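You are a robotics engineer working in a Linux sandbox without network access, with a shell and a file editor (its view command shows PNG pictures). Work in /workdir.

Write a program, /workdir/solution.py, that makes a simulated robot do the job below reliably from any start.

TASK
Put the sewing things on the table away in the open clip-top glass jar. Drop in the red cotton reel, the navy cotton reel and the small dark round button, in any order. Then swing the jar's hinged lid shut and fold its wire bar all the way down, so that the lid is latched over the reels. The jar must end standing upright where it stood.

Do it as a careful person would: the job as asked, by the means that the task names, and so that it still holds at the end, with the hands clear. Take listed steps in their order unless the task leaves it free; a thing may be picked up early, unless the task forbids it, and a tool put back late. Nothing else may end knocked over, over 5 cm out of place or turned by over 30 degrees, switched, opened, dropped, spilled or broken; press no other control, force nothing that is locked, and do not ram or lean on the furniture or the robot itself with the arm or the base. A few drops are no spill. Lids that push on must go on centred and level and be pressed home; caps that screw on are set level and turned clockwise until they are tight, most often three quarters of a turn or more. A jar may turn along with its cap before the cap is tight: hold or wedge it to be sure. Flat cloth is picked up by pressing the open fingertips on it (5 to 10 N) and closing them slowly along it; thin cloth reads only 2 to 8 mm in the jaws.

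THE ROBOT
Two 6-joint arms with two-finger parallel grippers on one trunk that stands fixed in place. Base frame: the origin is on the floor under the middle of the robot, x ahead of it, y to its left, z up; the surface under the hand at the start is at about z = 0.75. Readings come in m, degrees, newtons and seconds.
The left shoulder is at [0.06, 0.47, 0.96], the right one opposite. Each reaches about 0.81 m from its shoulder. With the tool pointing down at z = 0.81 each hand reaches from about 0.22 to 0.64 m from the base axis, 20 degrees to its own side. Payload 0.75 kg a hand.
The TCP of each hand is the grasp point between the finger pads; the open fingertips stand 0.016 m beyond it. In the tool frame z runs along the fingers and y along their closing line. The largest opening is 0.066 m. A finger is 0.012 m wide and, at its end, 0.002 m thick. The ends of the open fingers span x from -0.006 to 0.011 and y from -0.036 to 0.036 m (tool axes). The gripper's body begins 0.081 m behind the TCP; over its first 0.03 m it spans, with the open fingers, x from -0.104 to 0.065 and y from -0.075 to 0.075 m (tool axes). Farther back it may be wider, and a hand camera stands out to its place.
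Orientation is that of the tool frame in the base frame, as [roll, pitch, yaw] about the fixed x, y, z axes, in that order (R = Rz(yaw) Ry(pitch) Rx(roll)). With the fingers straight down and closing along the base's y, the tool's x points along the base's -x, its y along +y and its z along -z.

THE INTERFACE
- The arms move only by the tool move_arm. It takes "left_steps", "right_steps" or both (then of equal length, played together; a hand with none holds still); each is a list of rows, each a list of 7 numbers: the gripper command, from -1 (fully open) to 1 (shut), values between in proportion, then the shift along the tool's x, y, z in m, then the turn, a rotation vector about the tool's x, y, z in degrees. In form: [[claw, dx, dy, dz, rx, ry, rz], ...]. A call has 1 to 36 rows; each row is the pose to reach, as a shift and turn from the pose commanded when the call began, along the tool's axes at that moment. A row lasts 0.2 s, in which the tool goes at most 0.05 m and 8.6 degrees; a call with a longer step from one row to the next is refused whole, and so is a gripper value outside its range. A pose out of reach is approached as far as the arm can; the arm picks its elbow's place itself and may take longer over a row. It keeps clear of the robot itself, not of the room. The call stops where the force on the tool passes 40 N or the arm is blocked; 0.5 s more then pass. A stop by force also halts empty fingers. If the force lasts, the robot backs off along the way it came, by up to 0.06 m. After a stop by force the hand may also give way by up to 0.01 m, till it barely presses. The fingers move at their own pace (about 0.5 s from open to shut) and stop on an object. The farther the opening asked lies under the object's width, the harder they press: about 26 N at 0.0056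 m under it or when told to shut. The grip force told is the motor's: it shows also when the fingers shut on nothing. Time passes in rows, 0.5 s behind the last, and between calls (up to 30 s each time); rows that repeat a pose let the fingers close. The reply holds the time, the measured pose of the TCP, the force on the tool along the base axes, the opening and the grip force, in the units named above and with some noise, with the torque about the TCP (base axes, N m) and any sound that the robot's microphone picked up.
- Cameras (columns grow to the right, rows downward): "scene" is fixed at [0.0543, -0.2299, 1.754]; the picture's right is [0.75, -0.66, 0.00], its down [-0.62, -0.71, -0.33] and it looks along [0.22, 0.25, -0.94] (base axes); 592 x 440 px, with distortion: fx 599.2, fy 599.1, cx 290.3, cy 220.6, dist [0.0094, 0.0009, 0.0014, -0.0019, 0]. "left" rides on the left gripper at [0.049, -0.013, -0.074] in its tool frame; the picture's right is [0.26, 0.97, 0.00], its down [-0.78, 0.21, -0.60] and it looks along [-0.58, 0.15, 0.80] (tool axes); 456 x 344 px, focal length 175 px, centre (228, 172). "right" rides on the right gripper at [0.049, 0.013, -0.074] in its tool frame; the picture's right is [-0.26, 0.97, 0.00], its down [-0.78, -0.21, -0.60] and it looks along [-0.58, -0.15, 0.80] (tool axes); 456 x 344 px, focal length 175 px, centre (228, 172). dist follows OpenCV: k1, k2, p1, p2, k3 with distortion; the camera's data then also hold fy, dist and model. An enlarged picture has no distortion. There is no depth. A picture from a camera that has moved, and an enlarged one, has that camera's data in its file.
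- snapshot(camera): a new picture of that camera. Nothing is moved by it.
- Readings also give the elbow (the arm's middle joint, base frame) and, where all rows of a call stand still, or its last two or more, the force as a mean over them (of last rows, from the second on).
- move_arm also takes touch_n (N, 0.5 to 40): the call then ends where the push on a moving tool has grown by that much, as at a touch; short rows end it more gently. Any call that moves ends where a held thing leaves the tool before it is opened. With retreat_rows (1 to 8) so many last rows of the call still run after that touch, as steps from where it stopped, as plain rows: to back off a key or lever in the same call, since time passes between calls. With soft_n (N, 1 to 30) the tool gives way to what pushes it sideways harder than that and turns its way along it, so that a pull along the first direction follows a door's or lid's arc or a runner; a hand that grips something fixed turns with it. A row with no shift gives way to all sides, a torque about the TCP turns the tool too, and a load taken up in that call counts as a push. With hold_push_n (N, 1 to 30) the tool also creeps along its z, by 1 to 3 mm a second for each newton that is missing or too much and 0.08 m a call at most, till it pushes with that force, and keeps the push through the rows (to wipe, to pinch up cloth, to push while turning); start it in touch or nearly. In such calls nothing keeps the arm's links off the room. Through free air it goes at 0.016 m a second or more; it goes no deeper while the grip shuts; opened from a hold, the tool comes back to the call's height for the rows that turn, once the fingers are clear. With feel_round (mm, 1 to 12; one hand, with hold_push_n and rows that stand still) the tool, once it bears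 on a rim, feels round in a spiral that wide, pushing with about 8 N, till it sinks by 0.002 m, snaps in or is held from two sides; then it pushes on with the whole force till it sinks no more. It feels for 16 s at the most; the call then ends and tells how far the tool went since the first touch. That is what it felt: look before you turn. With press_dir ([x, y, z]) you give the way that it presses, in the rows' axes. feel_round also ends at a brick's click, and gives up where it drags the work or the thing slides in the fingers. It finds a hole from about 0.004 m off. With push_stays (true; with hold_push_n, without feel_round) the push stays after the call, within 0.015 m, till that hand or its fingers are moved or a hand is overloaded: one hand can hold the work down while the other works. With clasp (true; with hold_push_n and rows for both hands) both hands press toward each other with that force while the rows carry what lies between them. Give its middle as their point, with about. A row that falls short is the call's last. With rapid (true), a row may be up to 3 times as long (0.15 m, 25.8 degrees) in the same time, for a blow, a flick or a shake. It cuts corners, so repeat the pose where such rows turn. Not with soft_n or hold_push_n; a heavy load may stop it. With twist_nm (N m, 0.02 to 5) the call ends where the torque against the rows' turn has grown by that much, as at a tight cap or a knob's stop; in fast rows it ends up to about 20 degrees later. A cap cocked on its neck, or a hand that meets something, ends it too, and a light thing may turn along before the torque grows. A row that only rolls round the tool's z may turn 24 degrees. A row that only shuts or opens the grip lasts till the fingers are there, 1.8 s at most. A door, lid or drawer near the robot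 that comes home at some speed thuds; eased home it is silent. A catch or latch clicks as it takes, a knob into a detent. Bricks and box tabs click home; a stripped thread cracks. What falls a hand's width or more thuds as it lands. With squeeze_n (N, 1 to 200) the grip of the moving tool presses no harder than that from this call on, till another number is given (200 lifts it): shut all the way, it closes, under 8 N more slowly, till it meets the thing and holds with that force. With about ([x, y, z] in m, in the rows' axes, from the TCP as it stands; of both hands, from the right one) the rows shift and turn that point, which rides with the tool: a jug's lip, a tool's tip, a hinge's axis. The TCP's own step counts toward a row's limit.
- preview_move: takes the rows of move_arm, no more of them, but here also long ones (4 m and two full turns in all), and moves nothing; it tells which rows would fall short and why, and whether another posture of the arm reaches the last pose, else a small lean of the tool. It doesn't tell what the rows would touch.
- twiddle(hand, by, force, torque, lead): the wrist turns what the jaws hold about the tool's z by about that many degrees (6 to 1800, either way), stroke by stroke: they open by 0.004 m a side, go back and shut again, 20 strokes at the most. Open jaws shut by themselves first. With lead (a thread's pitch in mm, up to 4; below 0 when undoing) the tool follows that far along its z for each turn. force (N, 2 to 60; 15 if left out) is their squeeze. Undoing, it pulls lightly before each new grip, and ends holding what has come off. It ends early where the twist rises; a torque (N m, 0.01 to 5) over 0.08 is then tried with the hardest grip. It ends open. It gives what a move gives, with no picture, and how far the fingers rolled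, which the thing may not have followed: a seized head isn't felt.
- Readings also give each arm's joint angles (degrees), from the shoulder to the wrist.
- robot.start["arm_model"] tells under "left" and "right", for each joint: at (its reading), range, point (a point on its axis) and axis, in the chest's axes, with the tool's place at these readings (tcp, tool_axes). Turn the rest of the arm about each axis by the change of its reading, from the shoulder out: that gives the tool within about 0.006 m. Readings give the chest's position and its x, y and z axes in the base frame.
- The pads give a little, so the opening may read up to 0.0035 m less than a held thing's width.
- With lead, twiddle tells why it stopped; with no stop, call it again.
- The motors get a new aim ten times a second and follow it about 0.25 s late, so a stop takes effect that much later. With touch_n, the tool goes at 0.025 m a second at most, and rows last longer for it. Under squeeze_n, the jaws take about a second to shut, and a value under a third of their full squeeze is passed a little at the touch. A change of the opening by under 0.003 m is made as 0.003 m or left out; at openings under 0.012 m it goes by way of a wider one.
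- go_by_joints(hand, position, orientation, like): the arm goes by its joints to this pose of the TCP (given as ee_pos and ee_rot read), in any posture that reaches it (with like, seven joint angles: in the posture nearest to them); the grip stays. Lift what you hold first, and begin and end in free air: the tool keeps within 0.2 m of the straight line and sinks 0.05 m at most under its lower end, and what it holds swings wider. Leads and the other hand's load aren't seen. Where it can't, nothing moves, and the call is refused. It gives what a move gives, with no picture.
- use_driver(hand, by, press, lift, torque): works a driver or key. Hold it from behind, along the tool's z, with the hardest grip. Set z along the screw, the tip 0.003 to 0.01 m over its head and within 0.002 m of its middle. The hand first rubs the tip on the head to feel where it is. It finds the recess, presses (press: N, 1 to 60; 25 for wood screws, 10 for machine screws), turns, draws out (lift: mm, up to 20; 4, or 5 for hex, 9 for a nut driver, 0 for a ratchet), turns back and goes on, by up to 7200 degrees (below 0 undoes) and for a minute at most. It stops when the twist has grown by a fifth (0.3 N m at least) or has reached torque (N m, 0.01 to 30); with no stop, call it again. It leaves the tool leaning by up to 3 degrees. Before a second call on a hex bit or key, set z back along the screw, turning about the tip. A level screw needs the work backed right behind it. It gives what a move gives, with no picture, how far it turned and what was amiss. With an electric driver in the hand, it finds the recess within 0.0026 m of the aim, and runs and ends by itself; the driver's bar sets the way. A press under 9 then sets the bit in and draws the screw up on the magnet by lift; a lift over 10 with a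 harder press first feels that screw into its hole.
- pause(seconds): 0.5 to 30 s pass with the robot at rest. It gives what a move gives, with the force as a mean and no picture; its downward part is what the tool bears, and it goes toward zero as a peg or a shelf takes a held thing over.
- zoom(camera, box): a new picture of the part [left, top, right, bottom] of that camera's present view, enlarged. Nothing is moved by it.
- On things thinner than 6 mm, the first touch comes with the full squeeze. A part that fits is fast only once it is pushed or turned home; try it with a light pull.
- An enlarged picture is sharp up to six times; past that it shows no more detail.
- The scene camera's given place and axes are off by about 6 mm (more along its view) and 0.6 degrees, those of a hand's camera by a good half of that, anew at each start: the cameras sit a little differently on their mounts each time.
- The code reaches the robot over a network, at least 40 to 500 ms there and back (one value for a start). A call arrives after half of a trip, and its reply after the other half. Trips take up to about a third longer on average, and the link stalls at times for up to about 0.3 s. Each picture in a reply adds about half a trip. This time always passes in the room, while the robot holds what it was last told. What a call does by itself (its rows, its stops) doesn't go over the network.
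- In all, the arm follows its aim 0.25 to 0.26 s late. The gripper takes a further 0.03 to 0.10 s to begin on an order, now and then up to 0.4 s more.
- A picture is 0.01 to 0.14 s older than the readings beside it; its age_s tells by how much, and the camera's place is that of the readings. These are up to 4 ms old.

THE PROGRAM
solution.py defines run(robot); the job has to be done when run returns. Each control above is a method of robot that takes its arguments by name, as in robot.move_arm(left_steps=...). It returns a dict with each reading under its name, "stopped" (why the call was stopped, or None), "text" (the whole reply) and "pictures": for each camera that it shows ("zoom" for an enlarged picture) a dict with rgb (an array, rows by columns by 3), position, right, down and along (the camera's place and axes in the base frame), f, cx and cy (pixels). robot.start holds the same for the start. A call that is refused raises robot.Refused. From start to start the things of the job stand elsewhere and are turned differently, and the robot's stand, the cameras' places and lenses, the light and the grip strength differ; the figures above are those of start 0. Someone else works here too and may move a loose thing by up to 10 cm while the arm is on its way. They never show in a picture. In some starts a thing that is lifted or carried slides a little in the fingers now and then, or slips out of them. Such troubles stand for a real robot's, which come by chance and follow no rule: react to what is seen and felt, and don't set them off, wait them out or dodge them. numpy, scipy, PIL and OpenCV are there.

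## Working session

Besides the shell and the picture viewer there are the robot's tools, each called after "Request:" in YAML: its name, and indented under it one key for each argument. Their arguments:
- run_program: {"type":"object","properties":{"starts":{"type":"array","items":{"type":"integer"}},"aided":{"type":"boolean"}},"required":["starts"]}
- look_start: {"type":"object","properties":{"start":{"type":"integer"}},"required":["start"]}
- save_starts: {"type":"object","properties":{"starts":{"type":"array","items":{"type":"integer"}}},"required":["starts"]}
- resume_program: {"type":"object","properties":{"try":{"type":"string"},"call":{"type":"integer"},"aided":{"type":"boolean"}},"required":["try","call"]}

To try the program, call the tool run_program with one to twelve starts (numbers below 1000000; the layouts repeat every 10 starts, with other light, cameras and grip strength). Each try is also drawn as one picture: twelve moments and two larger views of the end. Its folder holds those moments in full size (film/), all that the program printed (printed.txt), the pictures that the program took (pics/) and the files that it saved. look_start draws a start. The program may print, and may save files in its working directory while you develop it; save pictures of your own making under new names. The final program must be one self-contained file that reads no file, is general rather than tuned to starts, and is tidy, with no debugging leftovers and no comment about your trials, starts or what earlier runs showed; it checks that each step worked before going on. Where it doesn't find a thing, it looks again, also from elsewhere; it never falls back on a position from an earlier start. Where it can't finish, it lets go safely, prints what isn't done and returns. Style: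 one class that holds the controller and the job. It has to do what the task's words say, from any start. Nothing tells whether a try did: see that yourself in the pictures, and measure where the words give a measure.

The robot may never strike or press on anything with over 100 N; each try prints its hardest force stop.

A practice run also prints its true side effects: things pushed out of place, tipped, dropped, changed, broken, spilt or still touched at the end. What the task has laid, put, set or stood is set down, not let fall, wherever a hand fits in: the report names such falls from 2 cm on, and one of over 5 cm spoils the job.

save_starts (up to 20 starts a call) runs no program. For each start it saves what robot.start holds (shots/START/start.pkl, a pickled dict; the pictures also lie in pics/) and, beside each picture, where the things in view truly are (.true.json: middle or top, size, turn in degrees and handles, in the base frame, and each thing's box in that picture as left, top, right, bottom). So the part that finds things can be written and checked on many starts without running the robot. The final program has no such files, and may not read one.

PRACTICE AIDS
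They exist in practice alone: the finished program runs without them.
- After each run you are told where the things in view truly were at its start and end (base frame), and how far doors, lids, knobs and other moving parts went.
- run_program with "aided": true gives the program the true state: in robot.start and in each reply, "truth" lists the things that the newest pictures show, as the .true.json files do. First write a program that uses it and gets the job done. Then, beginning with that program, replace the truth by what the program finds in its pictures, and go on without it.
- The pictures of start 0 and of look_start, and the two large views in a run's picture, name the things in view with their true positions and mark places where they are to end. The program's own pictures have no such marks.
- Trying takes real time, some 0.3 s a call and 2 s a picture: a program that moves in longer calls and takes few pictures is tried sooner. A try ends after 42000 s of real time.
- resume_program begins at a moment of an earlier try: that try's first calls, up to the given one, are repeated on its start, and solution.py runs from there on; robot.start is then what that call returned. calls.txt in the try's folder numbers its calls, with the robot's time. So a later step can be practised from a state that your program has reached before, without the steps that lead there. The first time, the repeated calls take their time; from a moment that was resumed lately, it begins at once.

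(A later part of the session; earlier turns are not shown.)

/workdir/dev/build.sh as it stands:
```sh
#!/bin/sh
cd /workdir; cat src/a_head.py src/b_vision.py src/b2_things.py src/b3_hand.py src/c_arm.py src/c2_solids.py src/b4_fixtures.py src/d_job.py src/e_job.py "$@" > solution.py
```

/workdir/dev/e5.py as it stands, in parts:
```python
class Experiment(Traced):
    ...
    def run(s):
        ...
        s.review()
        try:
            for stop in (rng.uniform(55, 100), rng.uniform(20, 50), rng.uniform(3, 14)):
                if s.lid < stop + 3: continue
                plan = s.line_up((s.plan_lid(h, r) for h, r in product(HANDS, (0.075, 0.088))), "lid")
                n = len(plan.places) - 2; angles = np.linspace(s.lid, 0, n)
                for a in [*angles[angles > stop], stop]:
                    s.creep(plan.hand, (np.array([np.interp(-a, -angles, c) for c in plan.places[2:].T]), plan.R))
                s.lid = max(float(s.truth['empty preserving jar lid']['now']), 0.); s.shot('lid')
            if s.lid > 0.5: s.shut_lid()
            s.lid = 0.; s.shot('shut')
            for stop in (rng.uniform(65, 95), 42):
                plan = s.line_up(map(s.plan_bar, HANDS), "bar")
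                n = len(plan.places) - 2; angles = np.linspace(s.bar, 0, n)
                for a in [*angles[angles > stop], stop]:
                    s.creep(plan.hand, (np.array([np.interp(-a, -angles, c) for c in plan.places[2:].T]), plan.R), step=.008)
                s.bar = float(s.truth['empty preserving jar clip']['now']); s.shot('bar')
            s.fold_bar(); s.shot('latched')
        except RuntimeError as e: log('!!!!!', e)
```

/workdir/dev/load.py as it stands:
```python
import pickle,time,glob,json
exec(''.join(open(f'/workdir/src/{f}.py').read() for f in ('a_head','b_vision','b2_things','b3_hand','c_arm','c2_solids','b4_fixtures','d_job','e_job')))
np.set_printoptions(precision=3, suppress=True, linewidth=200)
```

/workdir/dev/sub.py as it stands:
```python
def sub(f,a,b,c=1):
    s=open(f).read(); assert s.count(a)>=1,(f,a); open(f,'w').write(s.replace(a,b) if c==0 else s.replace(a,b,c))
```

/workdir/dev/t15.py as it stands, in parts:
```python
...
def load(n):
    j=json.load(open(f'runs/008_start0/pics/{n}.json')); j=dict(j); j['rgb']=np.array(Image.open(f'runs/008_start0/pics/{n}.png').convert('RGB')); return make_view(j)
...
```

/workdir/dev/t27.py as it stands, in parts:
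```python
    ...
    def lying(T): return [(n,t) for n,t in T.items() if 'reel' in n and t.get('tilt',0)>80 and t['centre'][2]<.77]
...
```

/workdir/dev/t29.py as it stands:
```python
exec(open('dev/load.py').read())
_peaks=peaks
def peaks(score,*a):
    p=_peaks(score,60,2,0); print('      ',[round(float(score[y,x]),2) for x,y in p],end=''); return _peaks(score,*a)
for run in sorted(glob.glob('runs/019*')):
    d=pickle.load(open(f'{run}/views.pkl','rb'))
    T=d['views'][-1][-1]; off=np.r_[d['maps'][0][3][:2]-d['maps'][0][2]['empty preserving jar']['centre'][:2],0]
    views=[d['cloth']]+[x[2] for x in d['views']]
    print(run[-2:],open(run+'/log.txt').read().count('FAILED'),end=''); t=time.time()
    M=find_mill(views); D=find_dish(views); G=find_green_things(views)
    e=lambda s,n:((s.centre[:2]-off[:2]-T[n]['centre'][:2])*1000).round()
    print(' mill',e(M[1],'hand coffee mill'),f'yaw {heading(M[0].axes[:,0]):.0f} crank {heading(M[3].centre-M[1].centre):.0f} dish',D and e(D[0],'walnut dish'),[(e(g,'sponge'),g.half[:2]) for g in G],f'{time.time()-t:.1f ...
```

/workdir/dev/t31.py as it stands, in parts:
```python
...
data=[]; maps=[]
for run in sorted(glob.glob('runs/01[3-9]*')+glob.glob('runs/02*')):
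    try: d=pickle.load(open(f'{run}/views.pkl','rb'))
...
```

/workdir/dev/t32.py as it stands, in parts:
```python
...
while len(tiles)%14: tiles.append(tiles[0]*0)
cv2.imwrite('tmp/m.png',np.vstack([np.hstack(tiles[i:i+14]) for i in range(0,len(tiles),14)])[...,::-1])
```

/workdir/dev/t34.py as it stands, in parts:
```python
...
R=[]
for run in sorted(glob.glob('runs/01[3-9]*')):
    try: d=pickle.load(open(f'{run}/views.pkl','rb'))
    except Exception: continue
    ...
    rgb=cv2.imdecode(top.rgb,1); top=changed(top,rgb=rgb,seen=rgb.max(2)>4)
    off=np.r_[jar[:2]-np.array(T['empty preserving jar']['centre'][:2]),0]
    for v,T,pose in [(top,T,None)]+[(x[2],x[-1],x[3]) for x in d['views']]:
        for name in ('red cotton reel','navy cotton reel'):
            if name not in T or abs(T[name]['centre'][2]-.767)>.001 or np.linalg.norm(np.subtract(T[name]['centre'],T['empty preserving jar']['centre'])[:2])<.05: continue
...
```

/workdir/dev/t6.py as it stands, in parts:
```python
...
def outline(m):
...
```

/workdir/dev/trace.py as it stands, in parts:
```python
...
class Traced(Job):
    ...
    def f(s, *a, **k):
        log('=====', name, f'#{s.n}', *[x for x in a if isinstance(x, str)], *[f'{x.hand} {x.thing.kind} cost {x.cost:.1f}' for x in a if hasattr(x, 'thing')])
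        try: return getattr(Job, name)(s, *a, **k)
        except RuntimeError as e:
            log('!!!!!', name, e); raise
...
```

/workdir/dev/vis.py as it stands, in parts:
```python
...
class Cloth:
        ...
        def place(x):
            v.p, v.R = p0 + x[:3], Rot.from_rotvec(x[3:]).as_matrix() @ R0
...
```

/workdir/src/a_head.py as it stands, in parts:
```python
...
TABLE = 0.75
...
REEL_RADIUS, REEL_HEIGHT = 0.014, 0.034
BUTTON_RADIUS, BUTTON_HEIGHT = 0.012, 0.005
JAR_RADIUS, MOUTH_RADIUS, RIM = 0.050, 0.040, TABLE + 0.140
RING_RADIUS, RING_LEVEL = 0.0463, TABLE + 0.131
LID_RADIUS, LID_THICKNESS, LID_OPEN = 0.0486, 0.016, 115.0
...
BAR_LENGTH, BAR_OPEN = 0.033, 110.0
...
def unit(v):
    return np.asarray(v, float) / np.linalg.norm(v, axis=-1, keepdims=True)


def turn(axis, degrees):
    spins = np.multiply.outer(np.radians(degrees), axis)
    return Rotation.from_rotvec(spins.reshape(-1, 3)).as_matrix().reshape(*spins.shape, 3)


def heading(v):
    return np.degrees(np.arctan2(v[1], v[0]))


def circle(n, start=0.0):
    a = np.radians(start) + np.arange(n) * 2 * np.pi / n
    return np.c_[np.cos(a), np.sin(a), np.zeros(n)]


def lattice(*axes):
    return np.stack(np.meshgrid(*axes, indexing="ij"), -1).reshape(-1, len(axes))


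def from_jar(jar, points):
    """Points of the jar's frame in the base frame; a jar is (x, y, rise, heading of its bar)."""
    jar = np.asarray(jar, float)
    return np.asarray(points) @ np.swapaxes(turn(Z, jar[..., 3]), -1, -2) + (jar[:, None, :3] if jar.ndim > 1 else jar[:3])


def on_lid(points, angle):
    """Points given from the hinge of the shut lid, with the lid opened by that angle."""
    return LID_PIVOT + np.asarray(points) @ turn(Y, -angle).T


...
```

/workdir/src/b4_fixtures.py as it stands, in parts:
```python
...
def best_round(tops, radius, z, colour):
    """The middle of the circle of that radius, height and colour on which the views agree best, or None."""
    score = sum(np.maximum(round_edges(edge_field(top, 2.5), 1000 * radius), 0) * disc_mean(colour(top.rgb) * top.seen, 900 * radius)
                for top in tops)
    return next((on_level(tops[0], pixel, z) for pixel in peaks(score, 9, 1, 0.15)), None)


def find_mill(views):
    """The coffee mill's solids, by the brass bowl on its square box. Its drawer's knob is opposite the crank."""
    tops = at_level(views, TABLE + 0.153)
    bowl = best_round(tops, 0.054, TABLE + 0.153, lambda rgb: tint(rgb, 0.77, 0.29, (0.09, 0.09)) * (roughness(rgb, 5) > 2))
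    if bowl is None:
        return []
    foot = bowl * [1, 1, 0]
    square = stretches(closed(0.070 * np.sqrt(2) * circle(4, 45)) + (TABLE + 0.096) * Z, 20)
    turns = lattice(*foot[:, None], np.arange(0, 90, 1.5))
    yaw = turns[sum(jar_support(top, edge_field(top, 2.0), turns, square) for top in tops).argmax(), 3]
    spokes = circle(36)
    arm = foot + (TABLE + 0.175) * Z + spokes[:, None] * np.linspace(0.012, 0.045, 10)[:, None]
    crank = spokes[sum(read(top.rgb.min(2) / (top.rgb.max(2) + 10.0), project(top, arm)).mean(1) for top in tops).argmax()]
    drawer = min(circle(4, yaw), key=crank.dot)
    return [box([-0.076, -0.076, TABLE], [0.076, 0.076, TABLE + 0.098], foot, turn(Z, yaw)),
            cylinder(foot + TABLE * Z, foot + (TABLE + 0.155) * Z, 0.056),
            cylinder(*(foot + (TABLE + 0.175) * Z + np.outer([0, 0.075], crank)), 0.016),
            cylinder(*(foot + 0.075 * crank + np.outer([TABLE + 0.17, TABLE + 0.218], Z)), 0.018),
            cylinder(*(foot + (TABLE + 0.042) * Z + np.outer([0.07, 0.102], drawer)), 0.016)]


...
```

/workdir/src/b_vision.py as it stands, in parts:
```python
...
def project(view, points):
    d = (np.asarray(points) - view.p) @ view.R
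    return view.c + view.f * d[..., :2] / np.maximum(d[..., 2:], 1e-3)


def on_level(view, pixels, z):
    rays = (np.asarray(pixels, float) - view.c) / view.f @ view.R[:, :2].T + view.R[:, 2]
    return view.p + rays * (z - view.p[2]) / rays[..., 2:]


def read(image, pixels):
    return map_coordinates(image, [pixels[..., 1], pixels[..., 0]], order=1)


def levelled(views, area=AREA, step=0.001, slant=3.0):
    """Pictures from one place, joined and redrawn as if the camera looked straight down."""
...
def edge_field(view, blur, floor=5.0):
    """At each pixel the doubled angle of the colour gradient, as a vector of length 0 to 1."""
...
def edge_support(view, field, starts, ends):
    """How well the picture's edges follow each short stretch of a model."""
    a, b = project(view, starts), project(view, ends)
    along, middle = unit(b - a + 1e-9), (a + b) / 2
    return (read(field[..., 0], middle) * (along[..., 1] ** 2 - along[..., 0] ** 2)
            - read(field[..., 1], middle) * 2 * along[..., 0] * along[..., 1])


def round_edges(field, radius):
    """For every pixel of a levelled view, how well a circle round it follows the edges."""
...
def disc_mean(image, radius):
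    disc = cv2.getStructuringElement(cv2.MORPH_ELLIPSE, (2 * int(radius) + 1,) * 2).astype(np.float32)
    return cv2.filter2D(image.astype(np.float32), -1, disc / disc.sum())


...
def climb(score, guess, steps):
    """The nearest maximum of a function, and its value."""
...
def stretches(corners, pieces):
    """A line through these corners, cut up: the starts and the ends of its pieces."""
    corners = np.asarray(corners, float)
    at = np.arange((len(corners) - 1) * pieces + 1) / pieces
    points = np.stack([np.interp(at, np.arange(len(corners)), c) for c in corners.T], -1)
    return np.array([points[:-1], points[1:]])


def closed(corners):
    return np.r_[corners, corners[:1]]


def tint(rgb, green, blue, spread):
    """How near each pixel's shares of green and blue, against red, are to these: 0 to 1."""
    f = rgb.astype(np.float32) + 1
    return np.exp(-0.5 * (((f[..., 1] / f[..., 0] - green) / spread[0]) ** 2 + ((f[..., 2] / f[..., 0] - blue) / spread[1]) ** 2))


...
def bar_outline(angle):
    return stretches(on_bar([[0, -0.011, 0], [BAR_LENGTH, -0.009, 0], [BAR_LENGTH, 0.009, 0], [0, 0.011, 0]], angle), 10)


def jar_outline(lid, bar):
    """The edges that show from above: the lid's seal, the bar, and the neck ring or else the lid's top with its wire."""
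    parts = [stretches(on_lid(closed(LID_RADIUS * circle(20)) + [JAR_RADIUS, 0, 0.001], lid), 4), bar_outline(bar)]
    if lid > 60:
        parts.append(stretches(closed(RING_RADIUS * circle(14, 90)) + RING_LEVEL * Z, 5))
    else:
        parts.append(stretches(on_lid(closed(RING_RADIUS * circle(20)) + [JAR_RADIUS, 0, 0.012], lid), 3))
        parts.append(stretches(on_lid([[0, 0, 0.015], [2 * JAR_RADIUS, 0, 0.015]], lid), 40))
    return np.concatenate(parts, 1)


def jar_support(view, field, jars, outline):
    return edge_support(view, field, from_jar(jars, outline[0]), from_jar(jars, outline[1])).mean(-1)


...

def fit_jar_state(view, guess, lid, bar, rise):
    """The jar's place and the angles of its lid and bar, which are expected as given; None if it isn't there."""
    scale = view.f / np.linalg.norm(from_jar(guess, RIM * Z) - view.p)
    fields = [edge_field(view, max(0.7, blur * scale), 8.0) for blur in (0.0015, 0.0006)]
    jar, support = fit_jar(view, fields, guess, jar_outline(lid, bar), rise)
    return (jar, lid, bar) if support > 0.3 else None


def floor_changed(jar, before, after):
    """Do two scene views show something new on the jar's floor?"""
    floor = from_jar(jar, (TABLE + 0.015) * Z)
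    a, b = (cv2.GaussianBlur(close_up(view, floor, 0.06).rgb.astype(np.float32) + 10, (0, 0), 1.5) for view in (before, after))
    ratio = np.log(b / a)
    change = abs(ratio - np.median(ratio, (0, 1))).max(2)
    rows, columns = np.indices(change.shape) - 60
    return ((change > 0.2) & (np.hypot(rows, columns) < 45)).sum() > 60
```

```bash
cd /workdir && cat > src/b2_things.py <<'E'
# ---------------------------------------------------------------- finding the sewing things

def wooden(rgb):
    """The bare ends of a reel."""
    pale = np.clip((rgb[..., 0] - 200.0) / 55, 0, 1)
    return tint(rgb, 0.78 + 0.06 * pale, 0.50 + 0.08 * pale, (0.10, 0.11)) * np.clip((rgb[..., 0] - 50.0) / 40, 0, 1)


def dark_brown(rgb):
    return tint(rgb, 0.74, 0.52, (0.16, 0.20)) * np.clip((170.0 - rgb[..., 0]) / 40, 0, 1)


def red_or_navy(rgb):
    shades = np.maximum(tint(rgb, 0.40, 0.34, (0.12, 0.10)), tint(rgb, 1.12, 1.38, (0.16, 0.25)))
    return shades * np.clip((190.0 - rgb[..., 0] - rgb[..., 1] / 2) / 30 + 1, 0, 1)


# Radius, height, colour of the top, and whether that is paler (1) or darker (-1) than the cloth.
KINDS = {"reel": (REEL_RADIUS, REEL_HEIGHT, wooden, 1), "button": (BUTTON_RADIUS, BUTTON_HEIGHT, dark_brown, -1)}


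def make_thing(kind, place, score, axis=Z):
    """A reel or the button, with the place of its middle."""
    radius, height = KINDS[kind][:2]
    return SimpleNamespace(kind=kind, place=np.array(place), score=float(score), axis=axis, radius=radius, height=height)


def find_discs(top, kind):
    """Things of this kind that stand in a levelled view, by the size, colour and brightness of their round tops."""
    radius, height, colour, paler = KINDS[kind]
    r = 0.97 * radius * top.f / (top.p[2] - TABLE - height)
    rim = round_edges(edge_field(top, 0.08 * r), r)
    bright = top.rgb.max(2)
    around = (9 * disc_mean(bright, 1.8 * r) - 4 * disc_mean(bright, 1.2 * r)) / 5
    contrast = np.clip(0.5 + paler * (disc_mean(bright, 0.75 * r) / np.maximum(around, 1) - 0.83) / 0.25, 0, 1)
    score = np.maximum(rim, 0) * disc_mean(colour(top.rgb) * top.seen, 0.75 * r) * contrast
    return [make_thing(kind, on_level(top, at, TABLE + height) - height / 2 * Z, score[at[1], at[0]])
            for at in peaks(score, 2 * r, 8, 0.1)]


def find_lying_reels(top):
    """Reels on their sides in a levelled view, by the thread between their wooden ends."""
    level = TABLE + REEL_RADIUS
    scale = top.f / (top.p[2] - level)
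    field, thread, wood = edge_field(top, 0.001 * scale), red_or_navy(top.rgb) * top.seen, wooden(top.rgb) * top.seen

    def score(reels):
        middle = reels[..., None, :] * [1, 1, 0] + level * Z
        axis = turn(Z, reels[..., None, 2]) @ X
        side = unit(np.cross(axis, top.p - middle))

        def surface(radius, along, around):
            along, around = lattice(along, np.radians(around)).T[..., None]
            return middle + along * axis + radius * (np.sin(around) * side + np.cos(around) * np.cross(side, axis))

        def share(image, points):
            return read(image, project(top, points)).mean(-1)

        arcs = np.arange(-75, 60, 25)
        ends = [share(wood, surface(REEL_RADIUS, [along], [-50, -25, 0, 25, 50])) for along in (-0.015, 0.015)]
        edges = edge_support(top, field, *(surface(REEL_RADIUS, [-0.017, -0.013, 0.013, 0.017], arcs + step) for step in (0, 25)))
        return share(thread, surface(0.0123, [-0.008, 0, 0.008], [-50, -25, 0, 25, 50])) * np.sqrt(ends[0] * ends[1]) \
            * np.sqrt(np.maximum(edges.mean(-1), 0))

    found = []
    likely = disc_mean(thread, 0.009 * scale) * np.sqrt(np.maximum(disc_mean(wood, 0.022 * scale), 0))
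    for pixel in peaks(likely, 0.02 * scale, 20, 0.1):
        x, y, _ = on_level(top, pixel, level)
        reels = [x, y, 0] + lattice(*[np.arange(-0.009, 0.0091, 0.0015)] * 2, np.arange(0, 180, 10))
        (x, y, yaw), best = climb(score, reels[score(reels).argmax()], [0.001, 0.001, 4])
        found.append(make_thing("reel", [x, y, level], best, turn(Z, yaw) @ X))
    return found


def find_things(top, least=0.3):
    """The reels and buttons in a levelled view, the likeliest first."""
    found = find_discs(top, "reel") + find_lying_reels(top) + find_discs(top, "button")
    return sorted((thing for thing in found if thing.score > least), key=lambda thing: -thing.score)


def spot(view, thing):
    """The thing as a close view shows it near its place, or None."""
    return next((seen for seen in find_things(close_up(view, thing.place, 0.06), 0.2)
                 if seen.kind == thing.kind and np.linalg.norm(seen.place - thing.place) < 0.035), None)


def close_up(view, place, half):
    """A levelled view of what lies within so far of a place, at a millimetre a pixel there."""
    middle = on_level(view, project(view, place), TABLE)[:2]
    size = (view.p[2] - TABLE) / (view.p[2] - place[2])
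    return levelled([view], np.array([middle - half * size, middle + half * size]), 0.001 * size)


E
sed -i 's/peaks(score, 9, 1, 0.15)/peaks(score, 9, 1, 0.4)/' src/b4_fixtures.py
cat > dev/t35.py <<'E'
exec(open('dev/load.py').read())
data=pickle.load(open('tmp/lying.pkl','rb'))
for run,k,v,name,c,t in data:
    top=close_up(v,c,.06); t0=time.time(); f=sorted(find_lying_reels(top),key=lambda t:-t.score); dt=time.time()-t0
    print(run[-2:],k,name[:3],[(round(x.score,2),((x.place-c)[:2]*1000).round(),round((heading(x.axis)-t['yaw'])%180)) for x in f[:2]],[(x.kind,round(x.score,2)) for k in KINDS for x in find_discs(top,k)],f'{dt:.2f}')
data,maps=pickle.load(open('tmp/buttons.pkl','rb'))
true={'button':[],'reel':[]}; false=[]
for run,top,T,jar,off in maps:
    t0=time.time(); F=find_things(top,.1); dt=time.time()-t0
    for x in F:
        n,d=min(((n,np.linalg.norm((x.place-off-t['centre'])[:2])) for n,t in T.items()),key=lambda a:a[1])
        if d<.01 and x.kind in n and x.axis[2]>.5: true[x.kind].append(round(x.score,2))
        else: false.append((round(x.score,2),x.kind,'lying'*int(x.axis[2]<.5),run[-2:],n if d<.05 else (x.place-off)[:2]))
print(dt,{k:sorted(v)[:12] for k,v in true.items()}); print(*sorted([f for f in false if 'walnut' not in str(f[-1])],key=lambda f:-f[0])[:16],sep='\n')
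print('buttons close',sorted(round(max([t.score for t in find_discs(close_up(v,c,.06),'button') if np.linalg.norm(t.place-c)<.008]+[0]),2) for run,k,v,c in data if k!='map'))
E
python3 dev/t35.py | sed 's/array//g'
```

```text
37 map red [(0.35, ([2., 5.]), 94)] [] 0.17
37 h55 red [(0.45, ([-1.,  4.]), 89)] [] 0.05
37 h66 red [(0.36, ([1., 4.]), 90)] [] 0.06
37 h75 red [(0.31, ([1., 3.]), 86)] [('reel', 0.21), ('button', 0.12)] 0.06
37 h79 red [(0.27, ([1., 2.]), 86)] [('reel', 0.21)] 0.06
37 h83 red [(0.15, ([1., 2.]), 89)] [('reel', 0.16), ('button', 0.14)] 0.05
30 map nav [(0.27, ([-3., -4.]), 86), (0.01, ([-44., -19.]), 174)] [] 0.11
30 h54 nav [(0.23, ([-1., -2.]), 90)] [] 0.06
30 h64 nav [(0.5, ([-1., -3.]), 90)] [] 0.06
32 map nav [(0.4, ([-1., -1.]), 91)] [('reel', 0.3), ('button', 0.18)] 0.06
32 h60 nav [(0.33, ([-8., -1.]), 88)] [('reel', 0.12), ('reel', 0.12)] 0.06
34 map nav [(0.35, ([-2., -0.]), 91)] [('button', 0.11)] 0.07
34 h59 nav [(0.3, ([-3., -3.]), 90)] [] 0.06
34 h61 nav [(0.28, ([-2., -3.]), 88)] [] 0.07
35 map red [(0.44, ([ 2., -3.]), 87), (0.03, ([ 17., -20.]), 6)] [] 0.12
35 map nav [(0.43, ([ 1., -2.]), 90)] [] 0.06
35 h51 red [(0.44, ([ 3., -2.]), 89)] [] 0.05
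35 h86 nav [(0.45, ([ 1., -2.]), 90)] [] 0.06
1.9584343433380127 {'button': [0.12, 0.31, 0.36, 0.42, 0.49, 0.49, 0.53, 0.62, 0.63, 0.64, 0.65, 0.67], 'reel': [0.47, 0.59, 0.61, 0.61, 0.65, 0.66, 0.68, 0.68, 0.68, 0.68, 0.68, 0.69]}
(0.65, 'reel', '', '33', ([0.681, 0.311]))
(0.6, 'reel', '', '33', ([0.722, 0.314]))
(0.52, 'reel', '', '33', ([0.706, 0.277]))
(0.51, 'reel', '', '24', ([0.616, 0.313]))
(0.5, 'reel', '', '24', ([0.599, 0.276]))
(0.5, 'reel', '', '31', ([0.673, 0.311]))
(0.49, 'reel', '', '31', ([0.632, 0.309]))
(0.48, 'reel', '', '29', ([0.663, 0.309]))
(0.48, 'reel', '', '29', ([0.623, 0.307]))
(0.47, 'reel', '', '29', ([0.647, 0.273]))
(0.46, 'reel', '', '24', ([0.574, 0.311]))
(0.46, 'reel', '', '31', ([0.657, 0.274]))
(0.44, 'reel', '', '30', ([0.598, 0.221]))
(0.41, 'reel', '', '20', ([0.602, 0.223]))
(0.41, 'reel', '', '30', ([0.616, 0.256]))
(0.4, 'reel', '', '21', ([0.63 , 0.303]))
buttons close [0, 0, 0.4, 0.41, 0.49, 0.53, 0.53, 0.56, 0.58, 0.59, 0.6, 0.61, 0.61, 0.62, 0.63, 0.65, 0.66, 0.66, 0.67, 0.67, 0.69, 0.69, 0.7, 0.7, 0.7, 0.72, 0.72, 0.73, 0.74, 0.75, 0.76, 0.77, 0.79, 0.8, 0.8, 0.82]
```

```bash
cd /workdir && python3 - <<'E'
exec(open('dev/sub.py').read())
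sub('src/b2_things.py','''        return share(thread, surface(0.0123, [-0.008, 0, 0.008], [-50, -25, 0, 25, 50])) * np.sqrt(ends[0] * ends[1]) \\
            * np.sqrt(np.maximum(edges.mean(-1), 0))
''','''        waist = share(thread, surface(0.0123, [-0.008, 0, 0.008], [-50, -25, 0, 25, 50]))
        return 1.5 * waist * np.sqrt(ends[0] * ends[1] * np.maximum(edges.mean(-1), 0))
''')
sub('dev/t35.py',"if 'walnut' not in str(f[-1])","if 'walnut' not in str(f[-1]) and not (not isinstance(f[-1],str) and f[-1][0]>.55 and f[-1][1]>.2)")
sub('dev/t35.py',"for run,k,v,name,c,t in data:","for run,k,v,name,c,t in []:")
E
python3 dev/t35.py | sed 's/array//g'
cat > dev/t36.py <<'E'
exec(open('dev/load.py').read())
R=[]
for run in sorted(glob.glob('runs/01[3-9]*')+glob.glob('runs/02*')):
    try: d=pickle.load(open(f'{run}/views.pkl','rb'))
    except Exception: continue
    if not d['maps']: continue
    n,top,T,jar=d['maps'][0]
    off=np.r_[jar[:2]-np.array(T['empty preserving jar']['centre'][:2]),0]
    for v,T,pose in [(x[2],x[-1],x[3]) for x in d['views']]:
        for name in ('red cotton reel','navy cotton reel'):
            if name not in T or abs(T[name]['centre'][2]-.767)>.001 or np.linalg.norm(np.subtract(T[name]['centre'],T['empty preserving jar']['centre'])[:2])<.05: continue
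            c=np.array(T[name]['centre'])+off
            if np.linalg.norm(pose[0]-c)>.1: continue
            cu=close_up(v,c,.06); f=[t.score for t in find_discs(cu,'reel') if np.linalg.norm(t.place-c)<.012]+[0]
            im=cv2.resize(close_up(v,c+.017*Z,.03).rgb,(100,100),interpolation=cv2.INTER_CUBIC); cv2.putText(im,f"{run.split('t')[-1]} {f[0]:.2f} {np.linalg.norm(pose[0]-c):.2f}",(2,10),0,.38,(255,255,255))
            R.append((f[0],im))
R.sort(key=lambda r:r[0]); tiles=[r[1] for r in R[:28]]; print(len(R),np.percentile([r[0] for r in R],[10,25,50]))
cv2.imwrite('tmp/m.png',np.vstack([np.hstack(tiles[i:i+14]) for i in range(0,len(tiles),14)])[...,::-1])
E
python3 dev/t36.py
```

```text
2.025102138519287 {'button': [0.12, 0.31, 0.36, 0.42, 0.49, 0.49, 0.53, 0.62, 0.63, 0.64, 0.65, 0.67], 'reel': [0.47, 0.59, 0.61, 0.61, 0.65, 0.66, 0.68, 0.68, 0.68, 0.68, 0.68, 0.69]}
(0.32, 'reel', '', '30', 'hand coffee mill')
(0.3, 'reel', '', '20', ([0.645, 0.084]))
(0.3, 'reel', '', '24', 'coffee mill crank')
(0.3, 'reel', '', '44', 'coffee mill crank')
(0.27, 'reel', '', '49', 'hand coffee mill')
(0.25, 'button', '', '21', ([ 0.19 , -0.056]))
(0.24, 'reel', '', '35', ([0.693, 0.043]))
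(0.24, 'button', '', '44', ([0.535, 0.167]))
(0.24, 'button', '', '49', ([0.677, 0.031]))
(0.23, 'reel', '', '43', 'hand coffee mill')
(0.22, 'reel', '', '20', ([0.688, 0.105]))
(0.22, 'button', '', '21', ([0.214, 0.384]))
(0.22, 'reel', '', '33', ([0.686, 0.126]))
(0.22, 'reel', '', '37', 'coffee mill crank')
(0.22, 'button', '', '35', ([0.715, 0.175]))
(0.22, 'reel', '', '47', ([0.2  , 0.448]))
buttons close [0, 0, 0.4, 0.41, 0.49, 0.53, 0.53, 0.56, 0.58, 0.59, 0.6, 0.61, 0.61, 0.62, 0.63, 0.65, 0.66, 0.66, 0.67, 0.67, 0.69, 0.69, 0.7, 0.7, 0.7, 0.72, 0.72, 0.73, 0.74, 0.75, 0.76, 0.77, 0.79, 0.8, 0.8, 0.82]
121 [0.463 0.592 0.666]
```

View /workdir/tmp/m.png

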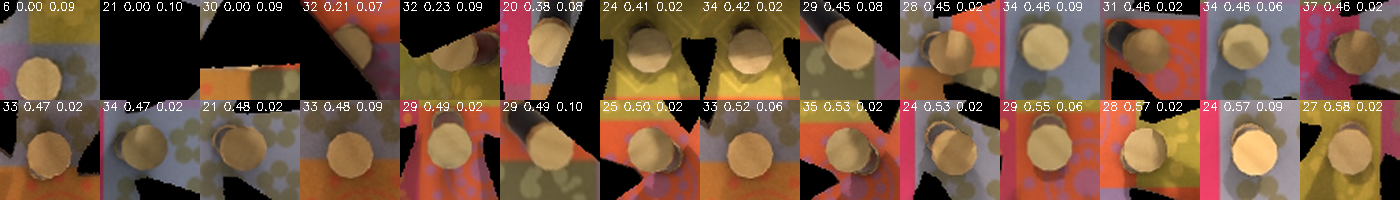

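```bash
cd /workdir
cat > dev/t37.py <<'E'
exec(open('dev/load.py').read())
rows=[]
for run in ['019_start43','019_start47']:
    d=pickle.load(open(f'runs/{run}/views.pkl','rb'))
    T=d['views'][-1][-1]; off=np.r_[d['maps'][0][3][:2]-d['maps'][0][2]['empty preserving jar']['centre'][:2],0]
    c=np.array(T['hand coffee mill']['centre'])+off; c[2]=.925
    rows.append(np.hstack([close_up(v,c,.1).rgb[:199,:199] for v in [d['cloth']]+[x[2] for x in d['views']]]))
cv2.imwrite('tmp/m.png',np.vstack(rows)[...,::-1])
E
python3 dev/t37.py
```

```text
(no output)
```

View /workdir/tmp/m.png

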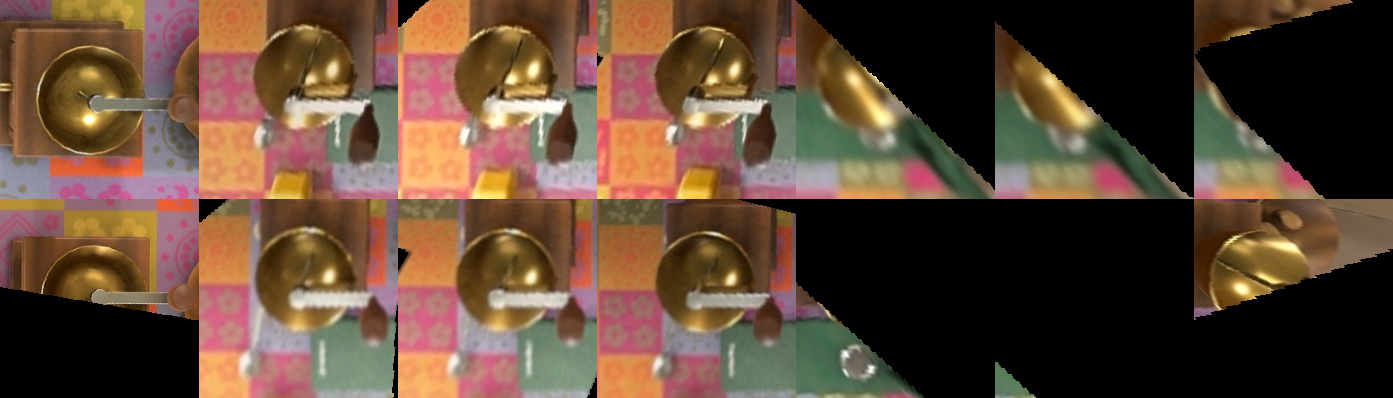

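```bash
cd /workdir && python3 - <<'E'
exec(open('dev/sub.py').read())
sub('src/b4_fixtures.py','''    spokes = circle(36)
    arm = foot + (TABLE + 0.175) * Z + spokes[:, None] * np.linspace(0.012, 0.045, 10)[:, None]
    crank = spokes[sum(read(top.rgb.min(2) / (top.rgb.max(2) + 10.0), project(top, arm)).mean(1) for top in tops).argmax()]
''','''    spokes = circle(72)
    arm = foot + (TABLE + 0.175) * Z + spokes[:, None] * np.linspace(0.01, 0.06, 15)[:, None]
    steel = (read(tint(top.rgb, 0.98, 0.92, (0.08, 0.12)), project(top, arm)).mean(1) ** 2 for top in tops)
    crank = spokes[sum(steel).argmax()]
''')
E
python3 dev/t29.py | sed 's/array//g' | cut -c1-100
cat > dev/t38.py <<'E'
exec(open('dev/load.py').read())
D=[]
for run in sorted(glob.glob('runs/01[3-9]*')+glob.glob('runs/02*')):
    try: d=pickle.load(open(f'{run}/views.pkl','rb'))
    except Exception: continue
    if not d['maps']: continue
    n,top,T0,jar0=d['maps'][0]; j0=T0['empty preserving jar']
    off=np.r_[jar0[:2]-j0['centre'][:2],0,(jar0[3]-j0['yaw']+90+180)%360-180]
    last=None
    for v,guess,a,r,T in d['jv'][1:]:
        j=T['empty preserving jar']; true=np.r_[j['centre'][:2],0,j['yaw']-90]+off
        key=(T['empty preserving jar lid']['now'],T['empty preserving jar clip']['now'])
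        if key!=last: D.append((run,v,guess,true,*key))
        last=key
pickle.dump(D,open('tmp/states.pkl','wb')); print(len(D))
tiles=[]
for run,v,guess,true,lid,bar in D:
    if '016' in run and run[-1] in '045' and (lid<114 ):
        im=cv2.resize(v.rgb[22:422,96:496],(200,200),interpolation=cv2.INTER_AREA); cv2.putText(im,f"{run[-2:]} {lid} {bar}",(2,12),0,.45,(255,255,255)); tiles.append(im)
while len(tiles)%7: tiles.append(tiles[0]*0)
cv2.imwrite('tmp/m.png',np.vstack([np.hstack(tiles[i:i+7]) for i in range(0,len(tiles),7)])[...,::-1])
E
python3 dev/t38.py
```

```text
41 0       [0.98, 0.2]       [0.98, 0.34] mill [ 1. -2.] yaw 0 crank 85 dish [ 4. -3.] [(([374., -70
42 0       [0.86, 0.24]       [1.02, 0.29] mill [-2.  1.] yaw 0 crank 90 dish [ 0. -1.] [(([433.,  6
43 0       [0.77, 0.15]       [0.93, 0.27] mill [ 1. -4.] yaw 0 crank 80 dish [ 4. -6.] [(([ 368., -
44 0       [1.06, 0.18]       [0.97, 0.31] mill [-0.  2.] yaw 0 crank 90 dish [-1.  1.] [(([391., -8
46 0       [0.95, 0.27]       [0.88, 0.24] mill [-4. -2.] yaw 88 crank 85 dish [-2. -5.] [(([ 383., 
47 2       [0.69, 0.25]       [0.66, 0.29] mill [-3.  1.] yaw 88 crank 85 dish [-1. -2.] [(([ 382., 
48 0       [0.94, 0.19]       [0.62, 0.26] mill [ 0. -1.] yaw 0 crank 85 dish [ 1. -3.] [(([372., -7
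49 1       [0.83, 0.17]       [0.96, 0.3] mill [-3. -1.] yaw 0 crank 90 dish [ 0. -2.] [(([368., -70
72
```

View /workdir/tmp/m.png

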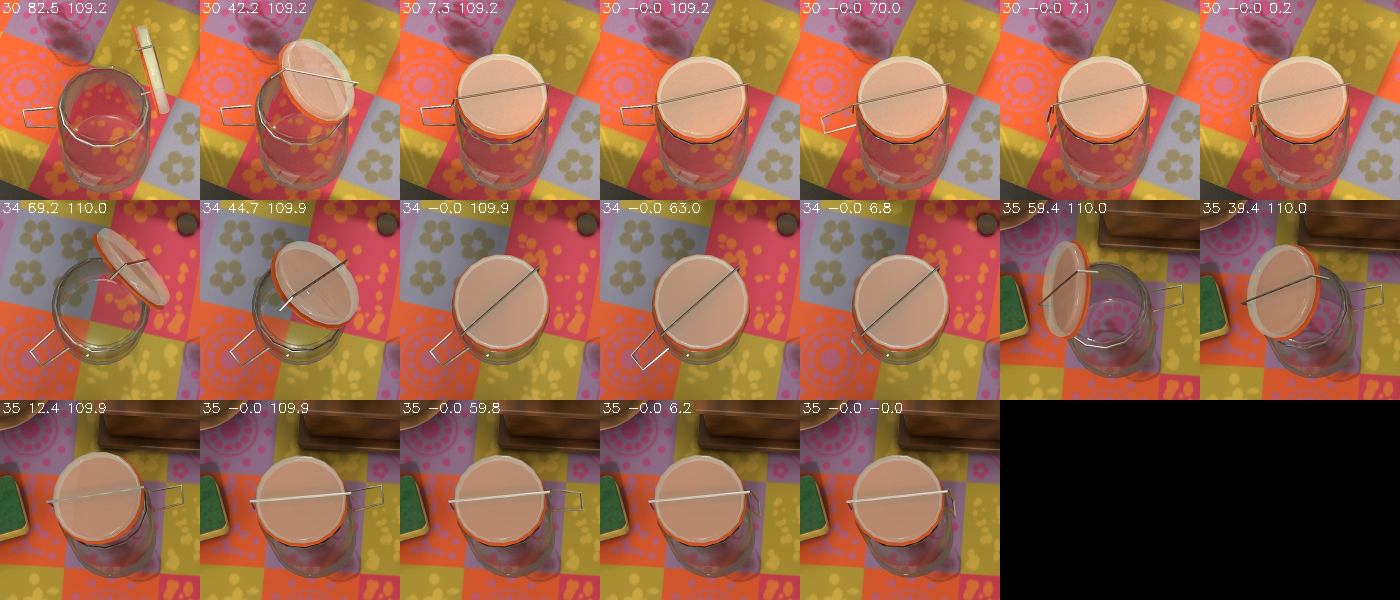

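```bash
cd /workdir && cat > dev/t39.py <<'E'
exec(open('dev/load.py').read())
D=[d for d in pickle.load(open('tmp/states.pkl','rb')) if d[4]<60]
F=[]
for run,v,guess,true,lid,bar in D:
    scale = v.f / np.linalg.norm(from_jar(guess, RIM * Z) - v.p)
    F.append(edge_field(v, max(0.7, .0006 * scale), 8.0))
rs=np.arange(.040,.053,.001); zs=np.arange(-.004,.020,.002)
print('    ',rs*1000)
for z in zs:
    print(f'{z*1000:4.0f}',np.array([np.mean([jar_support(d[1],f,d[3],stretches(on_lid(closed(r*circle(20))+[JAR_RADIUS,0,z],d[4]),3)) for d,f in zip(D,F)]) for r in rs]).round(2))
print('wire',[(round(z*1000),round(np.mean([jar_support(d[1],f,d[3],stretches(on_lid([[0,0,z],[.1,0,z]],d[4]),30)) for d,f in zip(D,F)]),2)) for z in np.arange(.008,.024,.002)])
E
python3 dev/t39.py
```

```text
     [40. 41. 42. 43. 44. 45. 46. 47. 48. 49. 50. 51. 52.]
  -4 [0.03 0.09 0.19 0.28 0.32 0.35 0.39 0.43 0.42 0.33 0.22 0.14 0.09]
  -2 [0.03 0.08 0.19 0.3  0.33 0.35 0.4  0.46 0.44 0.34 0.21 0.14 0.09]
   0 [0.02 0.07 0.2  0.31 0.33 0.36 0.42 0.48 0.47 0.35 0.22 0.13 0.08]
   2 [0.01 0.08 0.23 0.31 0.31 0.38 0.44 0.46 0.46 0.35 0.22 0.13 0.08]
   4 [0.02 0.1  0.24 0.24 0.26 0.42 0.52 0.47 0.42 0.33 0.21 0.13 0.09]
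   6 [0.03 0.12 0.21 0.2  0.23 0.43 0.57 0.5  0.38 0.28 0.2  0.14 0.1 ]
   8 [0.05 0.13 0.18 0.18 0.24 0.45 0.58 0.49 0.34 0.25 0.19 0.14 0.1 ]
  10 [0.06 0.12 0.15 0.17 0.28 0.49 0.58 0.45 0.3  0.22 0.17 0.14 0.1 ]
  12 [0.07 0.1  0.13 0.19 0.34 0.52 0.53 0.37 0.26 0.21 0.16 0.13 0.1 ]
  14 [0.07 0.1  0.14 0.24 0.39 0.48 0.43 0.32 0.24 0.21 0.17 0.12 0.1 ]
  16 [0.08 0.1  0.15 0.27 0.38 0.41 0.36 0.29 0.23 0.2  0.17 0.13 0.1 ]
  18 [0.08 0.11 0.18 0.28 0.35 0.34 0.3  0.26 0.22 0.19 0.17 0.14 0.1 ]
wire [(8, np.float64(0.31)), (10, np.float64(0.39)), (12, np.float64(0.46)), (14, np.float64(0.48)), (16, np.float64(0.48)), (18, np.float64(0.48)), (20, np.float64(0.41)), (22, np.float64(0.31))]
```

```bash
cd /workdir && python3 - <<'E'
s=open('src/b_vision.py').read()
a=s.index('def jar_outline'); b=s.index('def jar_support')
s=s[:a]+'''def lid_outline(angle):
    """The lid's seal and, once it leans over the jar, its top with the wire across."""
    parts = [stretches(on_lid(closed(LID_RADIUS * circle(20)) + [JAR_RADIUS, 0, 0.001], angle), 3)]
    if angle < 80:
        parts.append(stretches(on_lid(closed(RING_RADIUS * circle(20)) + [JAR_RADIUS, 0, 0.009], angle), 3))
        parts.append(stretches(on_lid([[0, 0, LID_THICKNESS], [2 * JAR_RADIUS, 0, LID_THICKNESS]], angle), 40))
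    return np.concatenate(parts, 1)


def jar_outline(lid, bar):
    """The edges that show from above: the lid's, a raised bar's, and the neck ring where the lid leaves it bare."""
    ring = stretches(closed(RING_RADIUS * circle(14, 90)) + RING_LEVEL * Z, 5)
    return np.concatenate([lid_outline(lid)] + [bar_outline(bar)] * (bar > 0) + [ring] * (lid > 25), 1)


'''+s[b:]
a=s.index('def fit_jar_state'); b=s.index('def floor_changed')
s=s[:a]+'''def fit_jar_state(view, guess, lid, bar, rise):
    """The jar's place and the angles of its lid and bar, which were last known as given; None if it isn't there."""
    scale = view.f / np.linalg.norm(from_jar(guess, RIM * Z) - view.p)
    fields = [edge_field(view, max(0.7, blur * scale), 8.0) for blur in (0.0015, 0.0006)]

    def scan(jar, outline, angles, expected):
        supports = [jar_support(view, fields[1], jar, outline(angle)) for angle in angles]
        best = np.argmax(supports + 0.05 * (abs(angles - expected) < 3))
        return float(angles[best]), supports[best]

    lids = np.linspace(0, LID_OPEN, 47)
    jar, support = fit_jar(view, fields, guess, jar_outline(lid, bar), rise)
    for angle in {scan(start, lid_outline, lids, lid)[0] for start in (guess, jar)} - {lid}:
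        other = fit_jar(view, fields, guess, jar_outline(angle, bar), rise)
        if other[1] > support + 0.03:
            (jar, support), lid = other, angle
    raised, clearness = scan(jar, bar_outline, np.linspace(55, BAR_OPEN, 12), bar)
    if support < 0.3:
        return None
    return jar, lid * (lid > 3), raised if clearness > (0.15 if bar > 0 else 0.35) else 0.0


'''+s[b:]
open('src/b_vision.py','w').write(s)
E
cat > dev/t40.py <<'E'
exec(open('dev/load.py').read())
D=pickle.load(open('tmp/states.pkl','rb')); rng=np.random.default_rng(0)
_s=fit_jar
def fit_jar(*a):
    r=_s(*a); S.append(round(r[1],2)); return r
for run,v,guess,true,lid,bar in D:
    out=[]
    for l0,b0 in ((115. if lid>110 else 0.,110. if bar>50 else 0.),(0. if lid>110 else 115.,0. if bar>50 else 110.)):
        S=[]; r=fit_jar_state(v,true+rng.uniform(-1,1,4)*[.004,.004,0,3],l0,b0,0.)
        if r:
            scale = v.f / np.linalg.norm(from_jar(guess, RIM * Z) - v.p); f=edge_field(v,max(.7,.0006*scale),8.)
            c=max(jar_support(v,f,r[0],bar_outline(a)) for a in np.linspace(55,110,12))
        out.append(f'{((r[0]-true)*[1e3,1e3,0,1])[[0,1,3]].round(0)} {r[1]:.0f} {r[2]:.0f} c{c:.2f} {max(S)}' if r else f'None {S}')
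    print(run[5:8],run[-2:],lid,bar,'|',' | '.join(out))
E
python3 dev/t40.py | sed -e 's/\. / /g' -e 's/\.\]/]/g' -e 's/  */ /g'
```

```text
013 t2 115.0 110.0 | [0 0 0] 115 110 c0.66 0.55 | [-4 -1 2] 0 0 c0.12 0.36
013 t2 -0.0 109.9 | [ 0 -0 -0] 0 110 c0.65 0.55 | [3 2 0] 35 75 c0.65 0.48
013 t2 -0.0 0.2 | [-0 -1 -0] 0 0 c0.03 0.53 | [3 2 0] 35 0 c0.03 0.42
013 t3 115.0 110.0 | [ 0 -0 0] 115 110 c0.61 0.58 | [ 0 -0 0] 115 110 c0.61 0.58
013 t3 -0.0 109.9 | [ 1 -0 0] 0 110 c0.61 0.53 | [1 0 2] 0 0 c0.30 0.52
013 t3 -0.0 0.2 | [1 0 2] 0 0 c-0.04 0.52 | [1 0 2] 0 0 c-0.04 0.43
013 t6 115.0 110.0 | [ 0 0 -0] 115 110 c0.68 0.51 | [-5 -1 3] 0 0 c-0.05 0.3
013 t6 -0.0 109.9 | [ 1 0 -1] 0 110 c0.65 0.5 | [-1 -0 -1] 5 105 c0.62 0.41
013 t6 -0.0 0.2 | [ 1 0 -1] 0 0 c0.03 0.48 | [-2 1 0] 8 0 c0.04 0.34
014 20 115.0 110.0 | [-0 0 -0] 115 110 c0.67 0.6 | None [np.float64(0.29)]
014 20 -0.0 109.9 | [ 0 1 -0] 0 110 c0.72 0.55 | [ 1 1 -0] 0 110 c0.72 0.52
014 20 -0.0 0.2 | [1 1 1] 0 0 c0.06 0.52 | [1 1 1] 0 0 c0.06 0.45
014 21 115.0 110.0 | [-0 -0 0] 115 110 c0.57 0.53 | [ 3 -2 1] 0 0 c0.08 0.36
014 21 -0.0 109.9 | [ 1 -1 -1] 0 110 c0.55 0.55 | [ 1 -1 1] 0 0 c0.33 0.55
014 21 -0.0 -0.0 | [ 1 -1 -1] 0 0 c0.05 0.56 | [ 1 -0 -0] 0 0 c0.05 0.47
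014 24 115.0 110.0 | [ 0 -0 -0] 115 110 c0.72 0.59 | [ 0 -0 0] 115 110 c0.72 0.56
014 24 -0.0 109.9 | [-0 -0 0] 0 110 c0.74 0.57 | [ 0 -0 -1] 0 110 c0.67 0.54
014 24 -0.0 0.2 | [ 0 -0 -1] 0 0 c0.07 0.54 | [ 0 -1 -1] 0 0 c0.08 0.47
014 25 115.0 110.0 | [ 0 -0 0] 115 110 c0.60 0.62 | [-0 0 -0] 112 105 c0.59 0.52
014 25 -0.0 109.9 | [-0 -1 -0] 0 110 c0.56 0.55 | [-0 -1 -0] 0 110 c0.56 0.55
014 25 -0.0 0.2 | [-0 -0 -0] 0 0 c0.07 0.55 | [-0 0 0] 0 0 c0.09 0.48
014 27 115.0 110.0 | [-0 -0 -0] 115 110 c0.74 0.6 | [ 0 0 -0] 115 110 c0.74 0.56
014 27 -0.0 109.9 | [0 0 0] 0 110 c0.73 0.59 | [ 2 -2 -0] 8 110 c0.43 0.51
014 27 -0.0 0.2 | [0 0 0] 0 0 c0.02 0.56 | [1 0 0] 0 0 c0.00 0.47
014 28 115.0 110.0 | [ 0 -0 -0] 115 110 c0.65 0.56 | None [np.float64(0.28)]
014 28 -0.0 109.9 | [-0 1 -0] 0 110 c0.65 0.52 | [-0 1 -0] 0 95 c0.63 0.5
014 28 -0.0 -0.0 | [-0 1 -0] 0 0 c-0.01 0.5 | [-0 1 -0] 0 0 c-0.01 0.42
014 29 115.0 110.0 | [-0 0 -0] 115 110 c0.60 0.59 | [-0 -0 0] 115 110 c0.59 0.59
014 29 -0.0 109.9 | [-0 -1 -1] 0 110 c0.59 0.48 | [-0 0 0] 0 110 c0.60 0.46
014 29 -0.0 0.2 | [-0 -1 3] 0 0 c0.03 0.47 | [-0 -1 3] 0 0 c0.03 0.39
015 33 115.0 110.0 | [ 0 -0 0] 115 110 c0.66 0.56 | [ 5 -2 -1] 0 0 c0.11 0.33
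015 37 115.0 110.0 | [ 0 0 -0] 115 110 c0.78 0.59 | [-0 -0 0] 115 110 c0.78 0.54
016 30 115.0 110.0 | [-0 -0 -0] 115 110 c0.76 0.64 | [-0 -1 0] 112 110 c0.69 0.5
016 30 82.5 109.2 | [-1 0 1] 85 110 c0.73 0.54 | [-0 -1 3] 82 110 c0.37 0.54
016 30 42.2 109.2 | [-1 -1 -1] 45 110 c0.74 0.39 | [ 1 -0 -1] 40 100 c0.66 0.4
016 30 7.3 109.2 | [1 0 1] 8 110 c0.75 0.57 | [ 3 1 -1] 0 80 c0.51 0.54
016 30 -0.0 109.2 | [0 0 1] 0 110 c0.76 0.59 | [-0 0 3] 0 110 c0.49 0.56
016 30 -0.0 70.0 | [-1 0 3] 0 90 c0.70 0.51 | [-0 0 2] 0 85 c0.70 0.56
016 30 -0.0 7.1 | [-0 0 2] 0 0 c0.05 0.56 | [-0 0 2] 0 0 c0.05 0.47
016 30 -0.0 0.2 | [-0 0 2] 0 0 c0.05 0.56 | [-0 0 2] 0 0 c0.05 0.47
016 31 115.0 110.0 | [ 0 -0 -0] 115 110 c0.63 0.62 | [ 5 -3 2] 0 0 c-0.01 0.36
016 31 115.0 53.7 | [ 1 1 -0] 115 65 c0.54 0.4 | None [np.float64(0.29)]
016 32 115.0 110.0 | [ 0 -0 0] 115 110 c0.66 0.59 | [-2 1 2] 0 0 c0.11 0.34
016 32 93.6 110.0 | [-1 -0 -0] 0 110 c0.63 0.36 | [ 1 0 -0] 95 110 c0.63 0.54
016 32 40.3 109.9 | [ 0 0 -0] 48 110 c0.65 0.34 | [-2 -3 -1] 35 0 c0.27 0.37
016 32 8.4 109.9 | [-0 -1 0] 0 110 c0.63 0.61 | [-0 -1 0] 0 110 c0.62 0.61
016 32 -0.0 109.9 | [ 0 -0 -0] 0 110 c0.64 0.5 | [ 0 -0 -0] 0 105 c0.64 0.47
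016 32 -0.0 73.7 | [-0 0 0] 0 110 c0.62 0.49 | [ 0 0 -0] 0 85 c0.62 0.47
016 32 -0.0 6.6 | [ 0 0 -1] 0 0 c0.00 0.47 | [0 0 0] 0 0 c0.01 0.4
016 32 -0.0 0.2 | [ 0 1 -1] 0 0 c0.01 0.47 | [ 0 1 -1] 0 0 c0.01 0.4
016 34 115.0 110.0 | [ 0 -0 0] 115 110 c0.72 0.57 | [-0 -0 -0] 112 105 c0.72 0.42
016 34 69.2 110.0 | [ 1 -0 0] 70 110 c0.71 0.33 | None [np.float64(0.22), np.float64(0.26), np.float64(0.24)]
016 34 44.7 109.9 | None [np.float64(0.29), np.float64(0.29)] | [-3 1 0] 40 90 c0.62 0.36
016 34 -0.0 109.9 | [ 1 -0 0] 0 110 c0.71 0.63 | [ 1 -0 1] 0 110 c0.67 0.62
016 34 -0.0 63.0 | [ 1 -0 2] 0 110 c0.79 0.65 | [ 1 -0 1] 0 75 c0.80 0.62
016 34 -0.0 6.8 | [ 1 -0 -0] 0 0 c-0.01 0.62 | [ 1 -0 -1] 0 0 c-0.02 0.52
016 35 115.0 110.0 | [0 0 0] 115 110 c0.52 0.54 | [-0 -0 -0] 115 110 c0.49 0.55
016 35 59.4 110.0 | [ 1 -1 1] 58 110 c0.48 0.33 | [1 3 2] 58 90 c0.39 0.35
016 35 39.4 110.0 | [1 2 0] 38 105 c0.48 0.37 | [ 1 -0 1] 40 110 c0.50 0.37
016 35 12.4 109.9 | [ 0 -1 1] 15 110 c0.51 0.45 | [1 1 1] 10 100 c0.47 0.49
016 35 -0.0 109.9 | [ 1 -0 0] 0 110 c0.51 0.57 | [ 1 -0 -0] 0 110 c0.50 0.59
016 35 -0.0 59.8 | [ 0 -1 -2] 0 75 c0.49 0.52 | [ 0 -1 0] 0 65 c0.54 0.58
016 35 -0.0 6.2 | [ 0 -1 -0] 0 0 c-0.04 0.58 | [ 0 -1 -0] 0 0 c-0.04 0.49
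016 35 -0.0 -0.0 | [ 1 -1 -1] 0 0 c-0.05 0.59 | [ 1 -1 -0] 0 0 c-0.05 0.49
019 41 115.0 110.0 | [ 0 -0 0] 115 110 c0.69 0.6 | [ 2 -5 -1] 0 0 c0.05 0.35
019 42 115.0 110.0 | [ 0 -0 -0] 115 110 c0.68 0.56 | [-3 4 -0] 0 0 c0.12 0.3
019 43 115.0 110.0 | [-0 -0 -0] 115 110 c0.70 0.61 | [ 4 -3 -2] 0 0 c-0.01 0.35
019 44 115.0 110.0 | [ 0 -0 -0] 115 110 c0.68 0.57 | [ 1 -6 -3] 0 0 c-0.03 0.37
019 46 115.0 110.0 | [ 0 -0 -0] 115 110 c0.71 0.59 | [-3 -3 2] 0 0 c-0.04 0.34
019 47 115.0 110.0 | [-0 -0 -0] 115 110 c0.70 0.56 | None [np.float64(0.3)]
019 48 115.0 110.0 | [-0 -0 0] 115 110 c0.67 0.55 | [ 2 2 -0] 0 75 c0.39 0.34
019 49 115.0 110.0 | [-0 0 0] 115 110 c0.70 0.61 | [-2 -0 0] 0 70 c0.54 0.35
```

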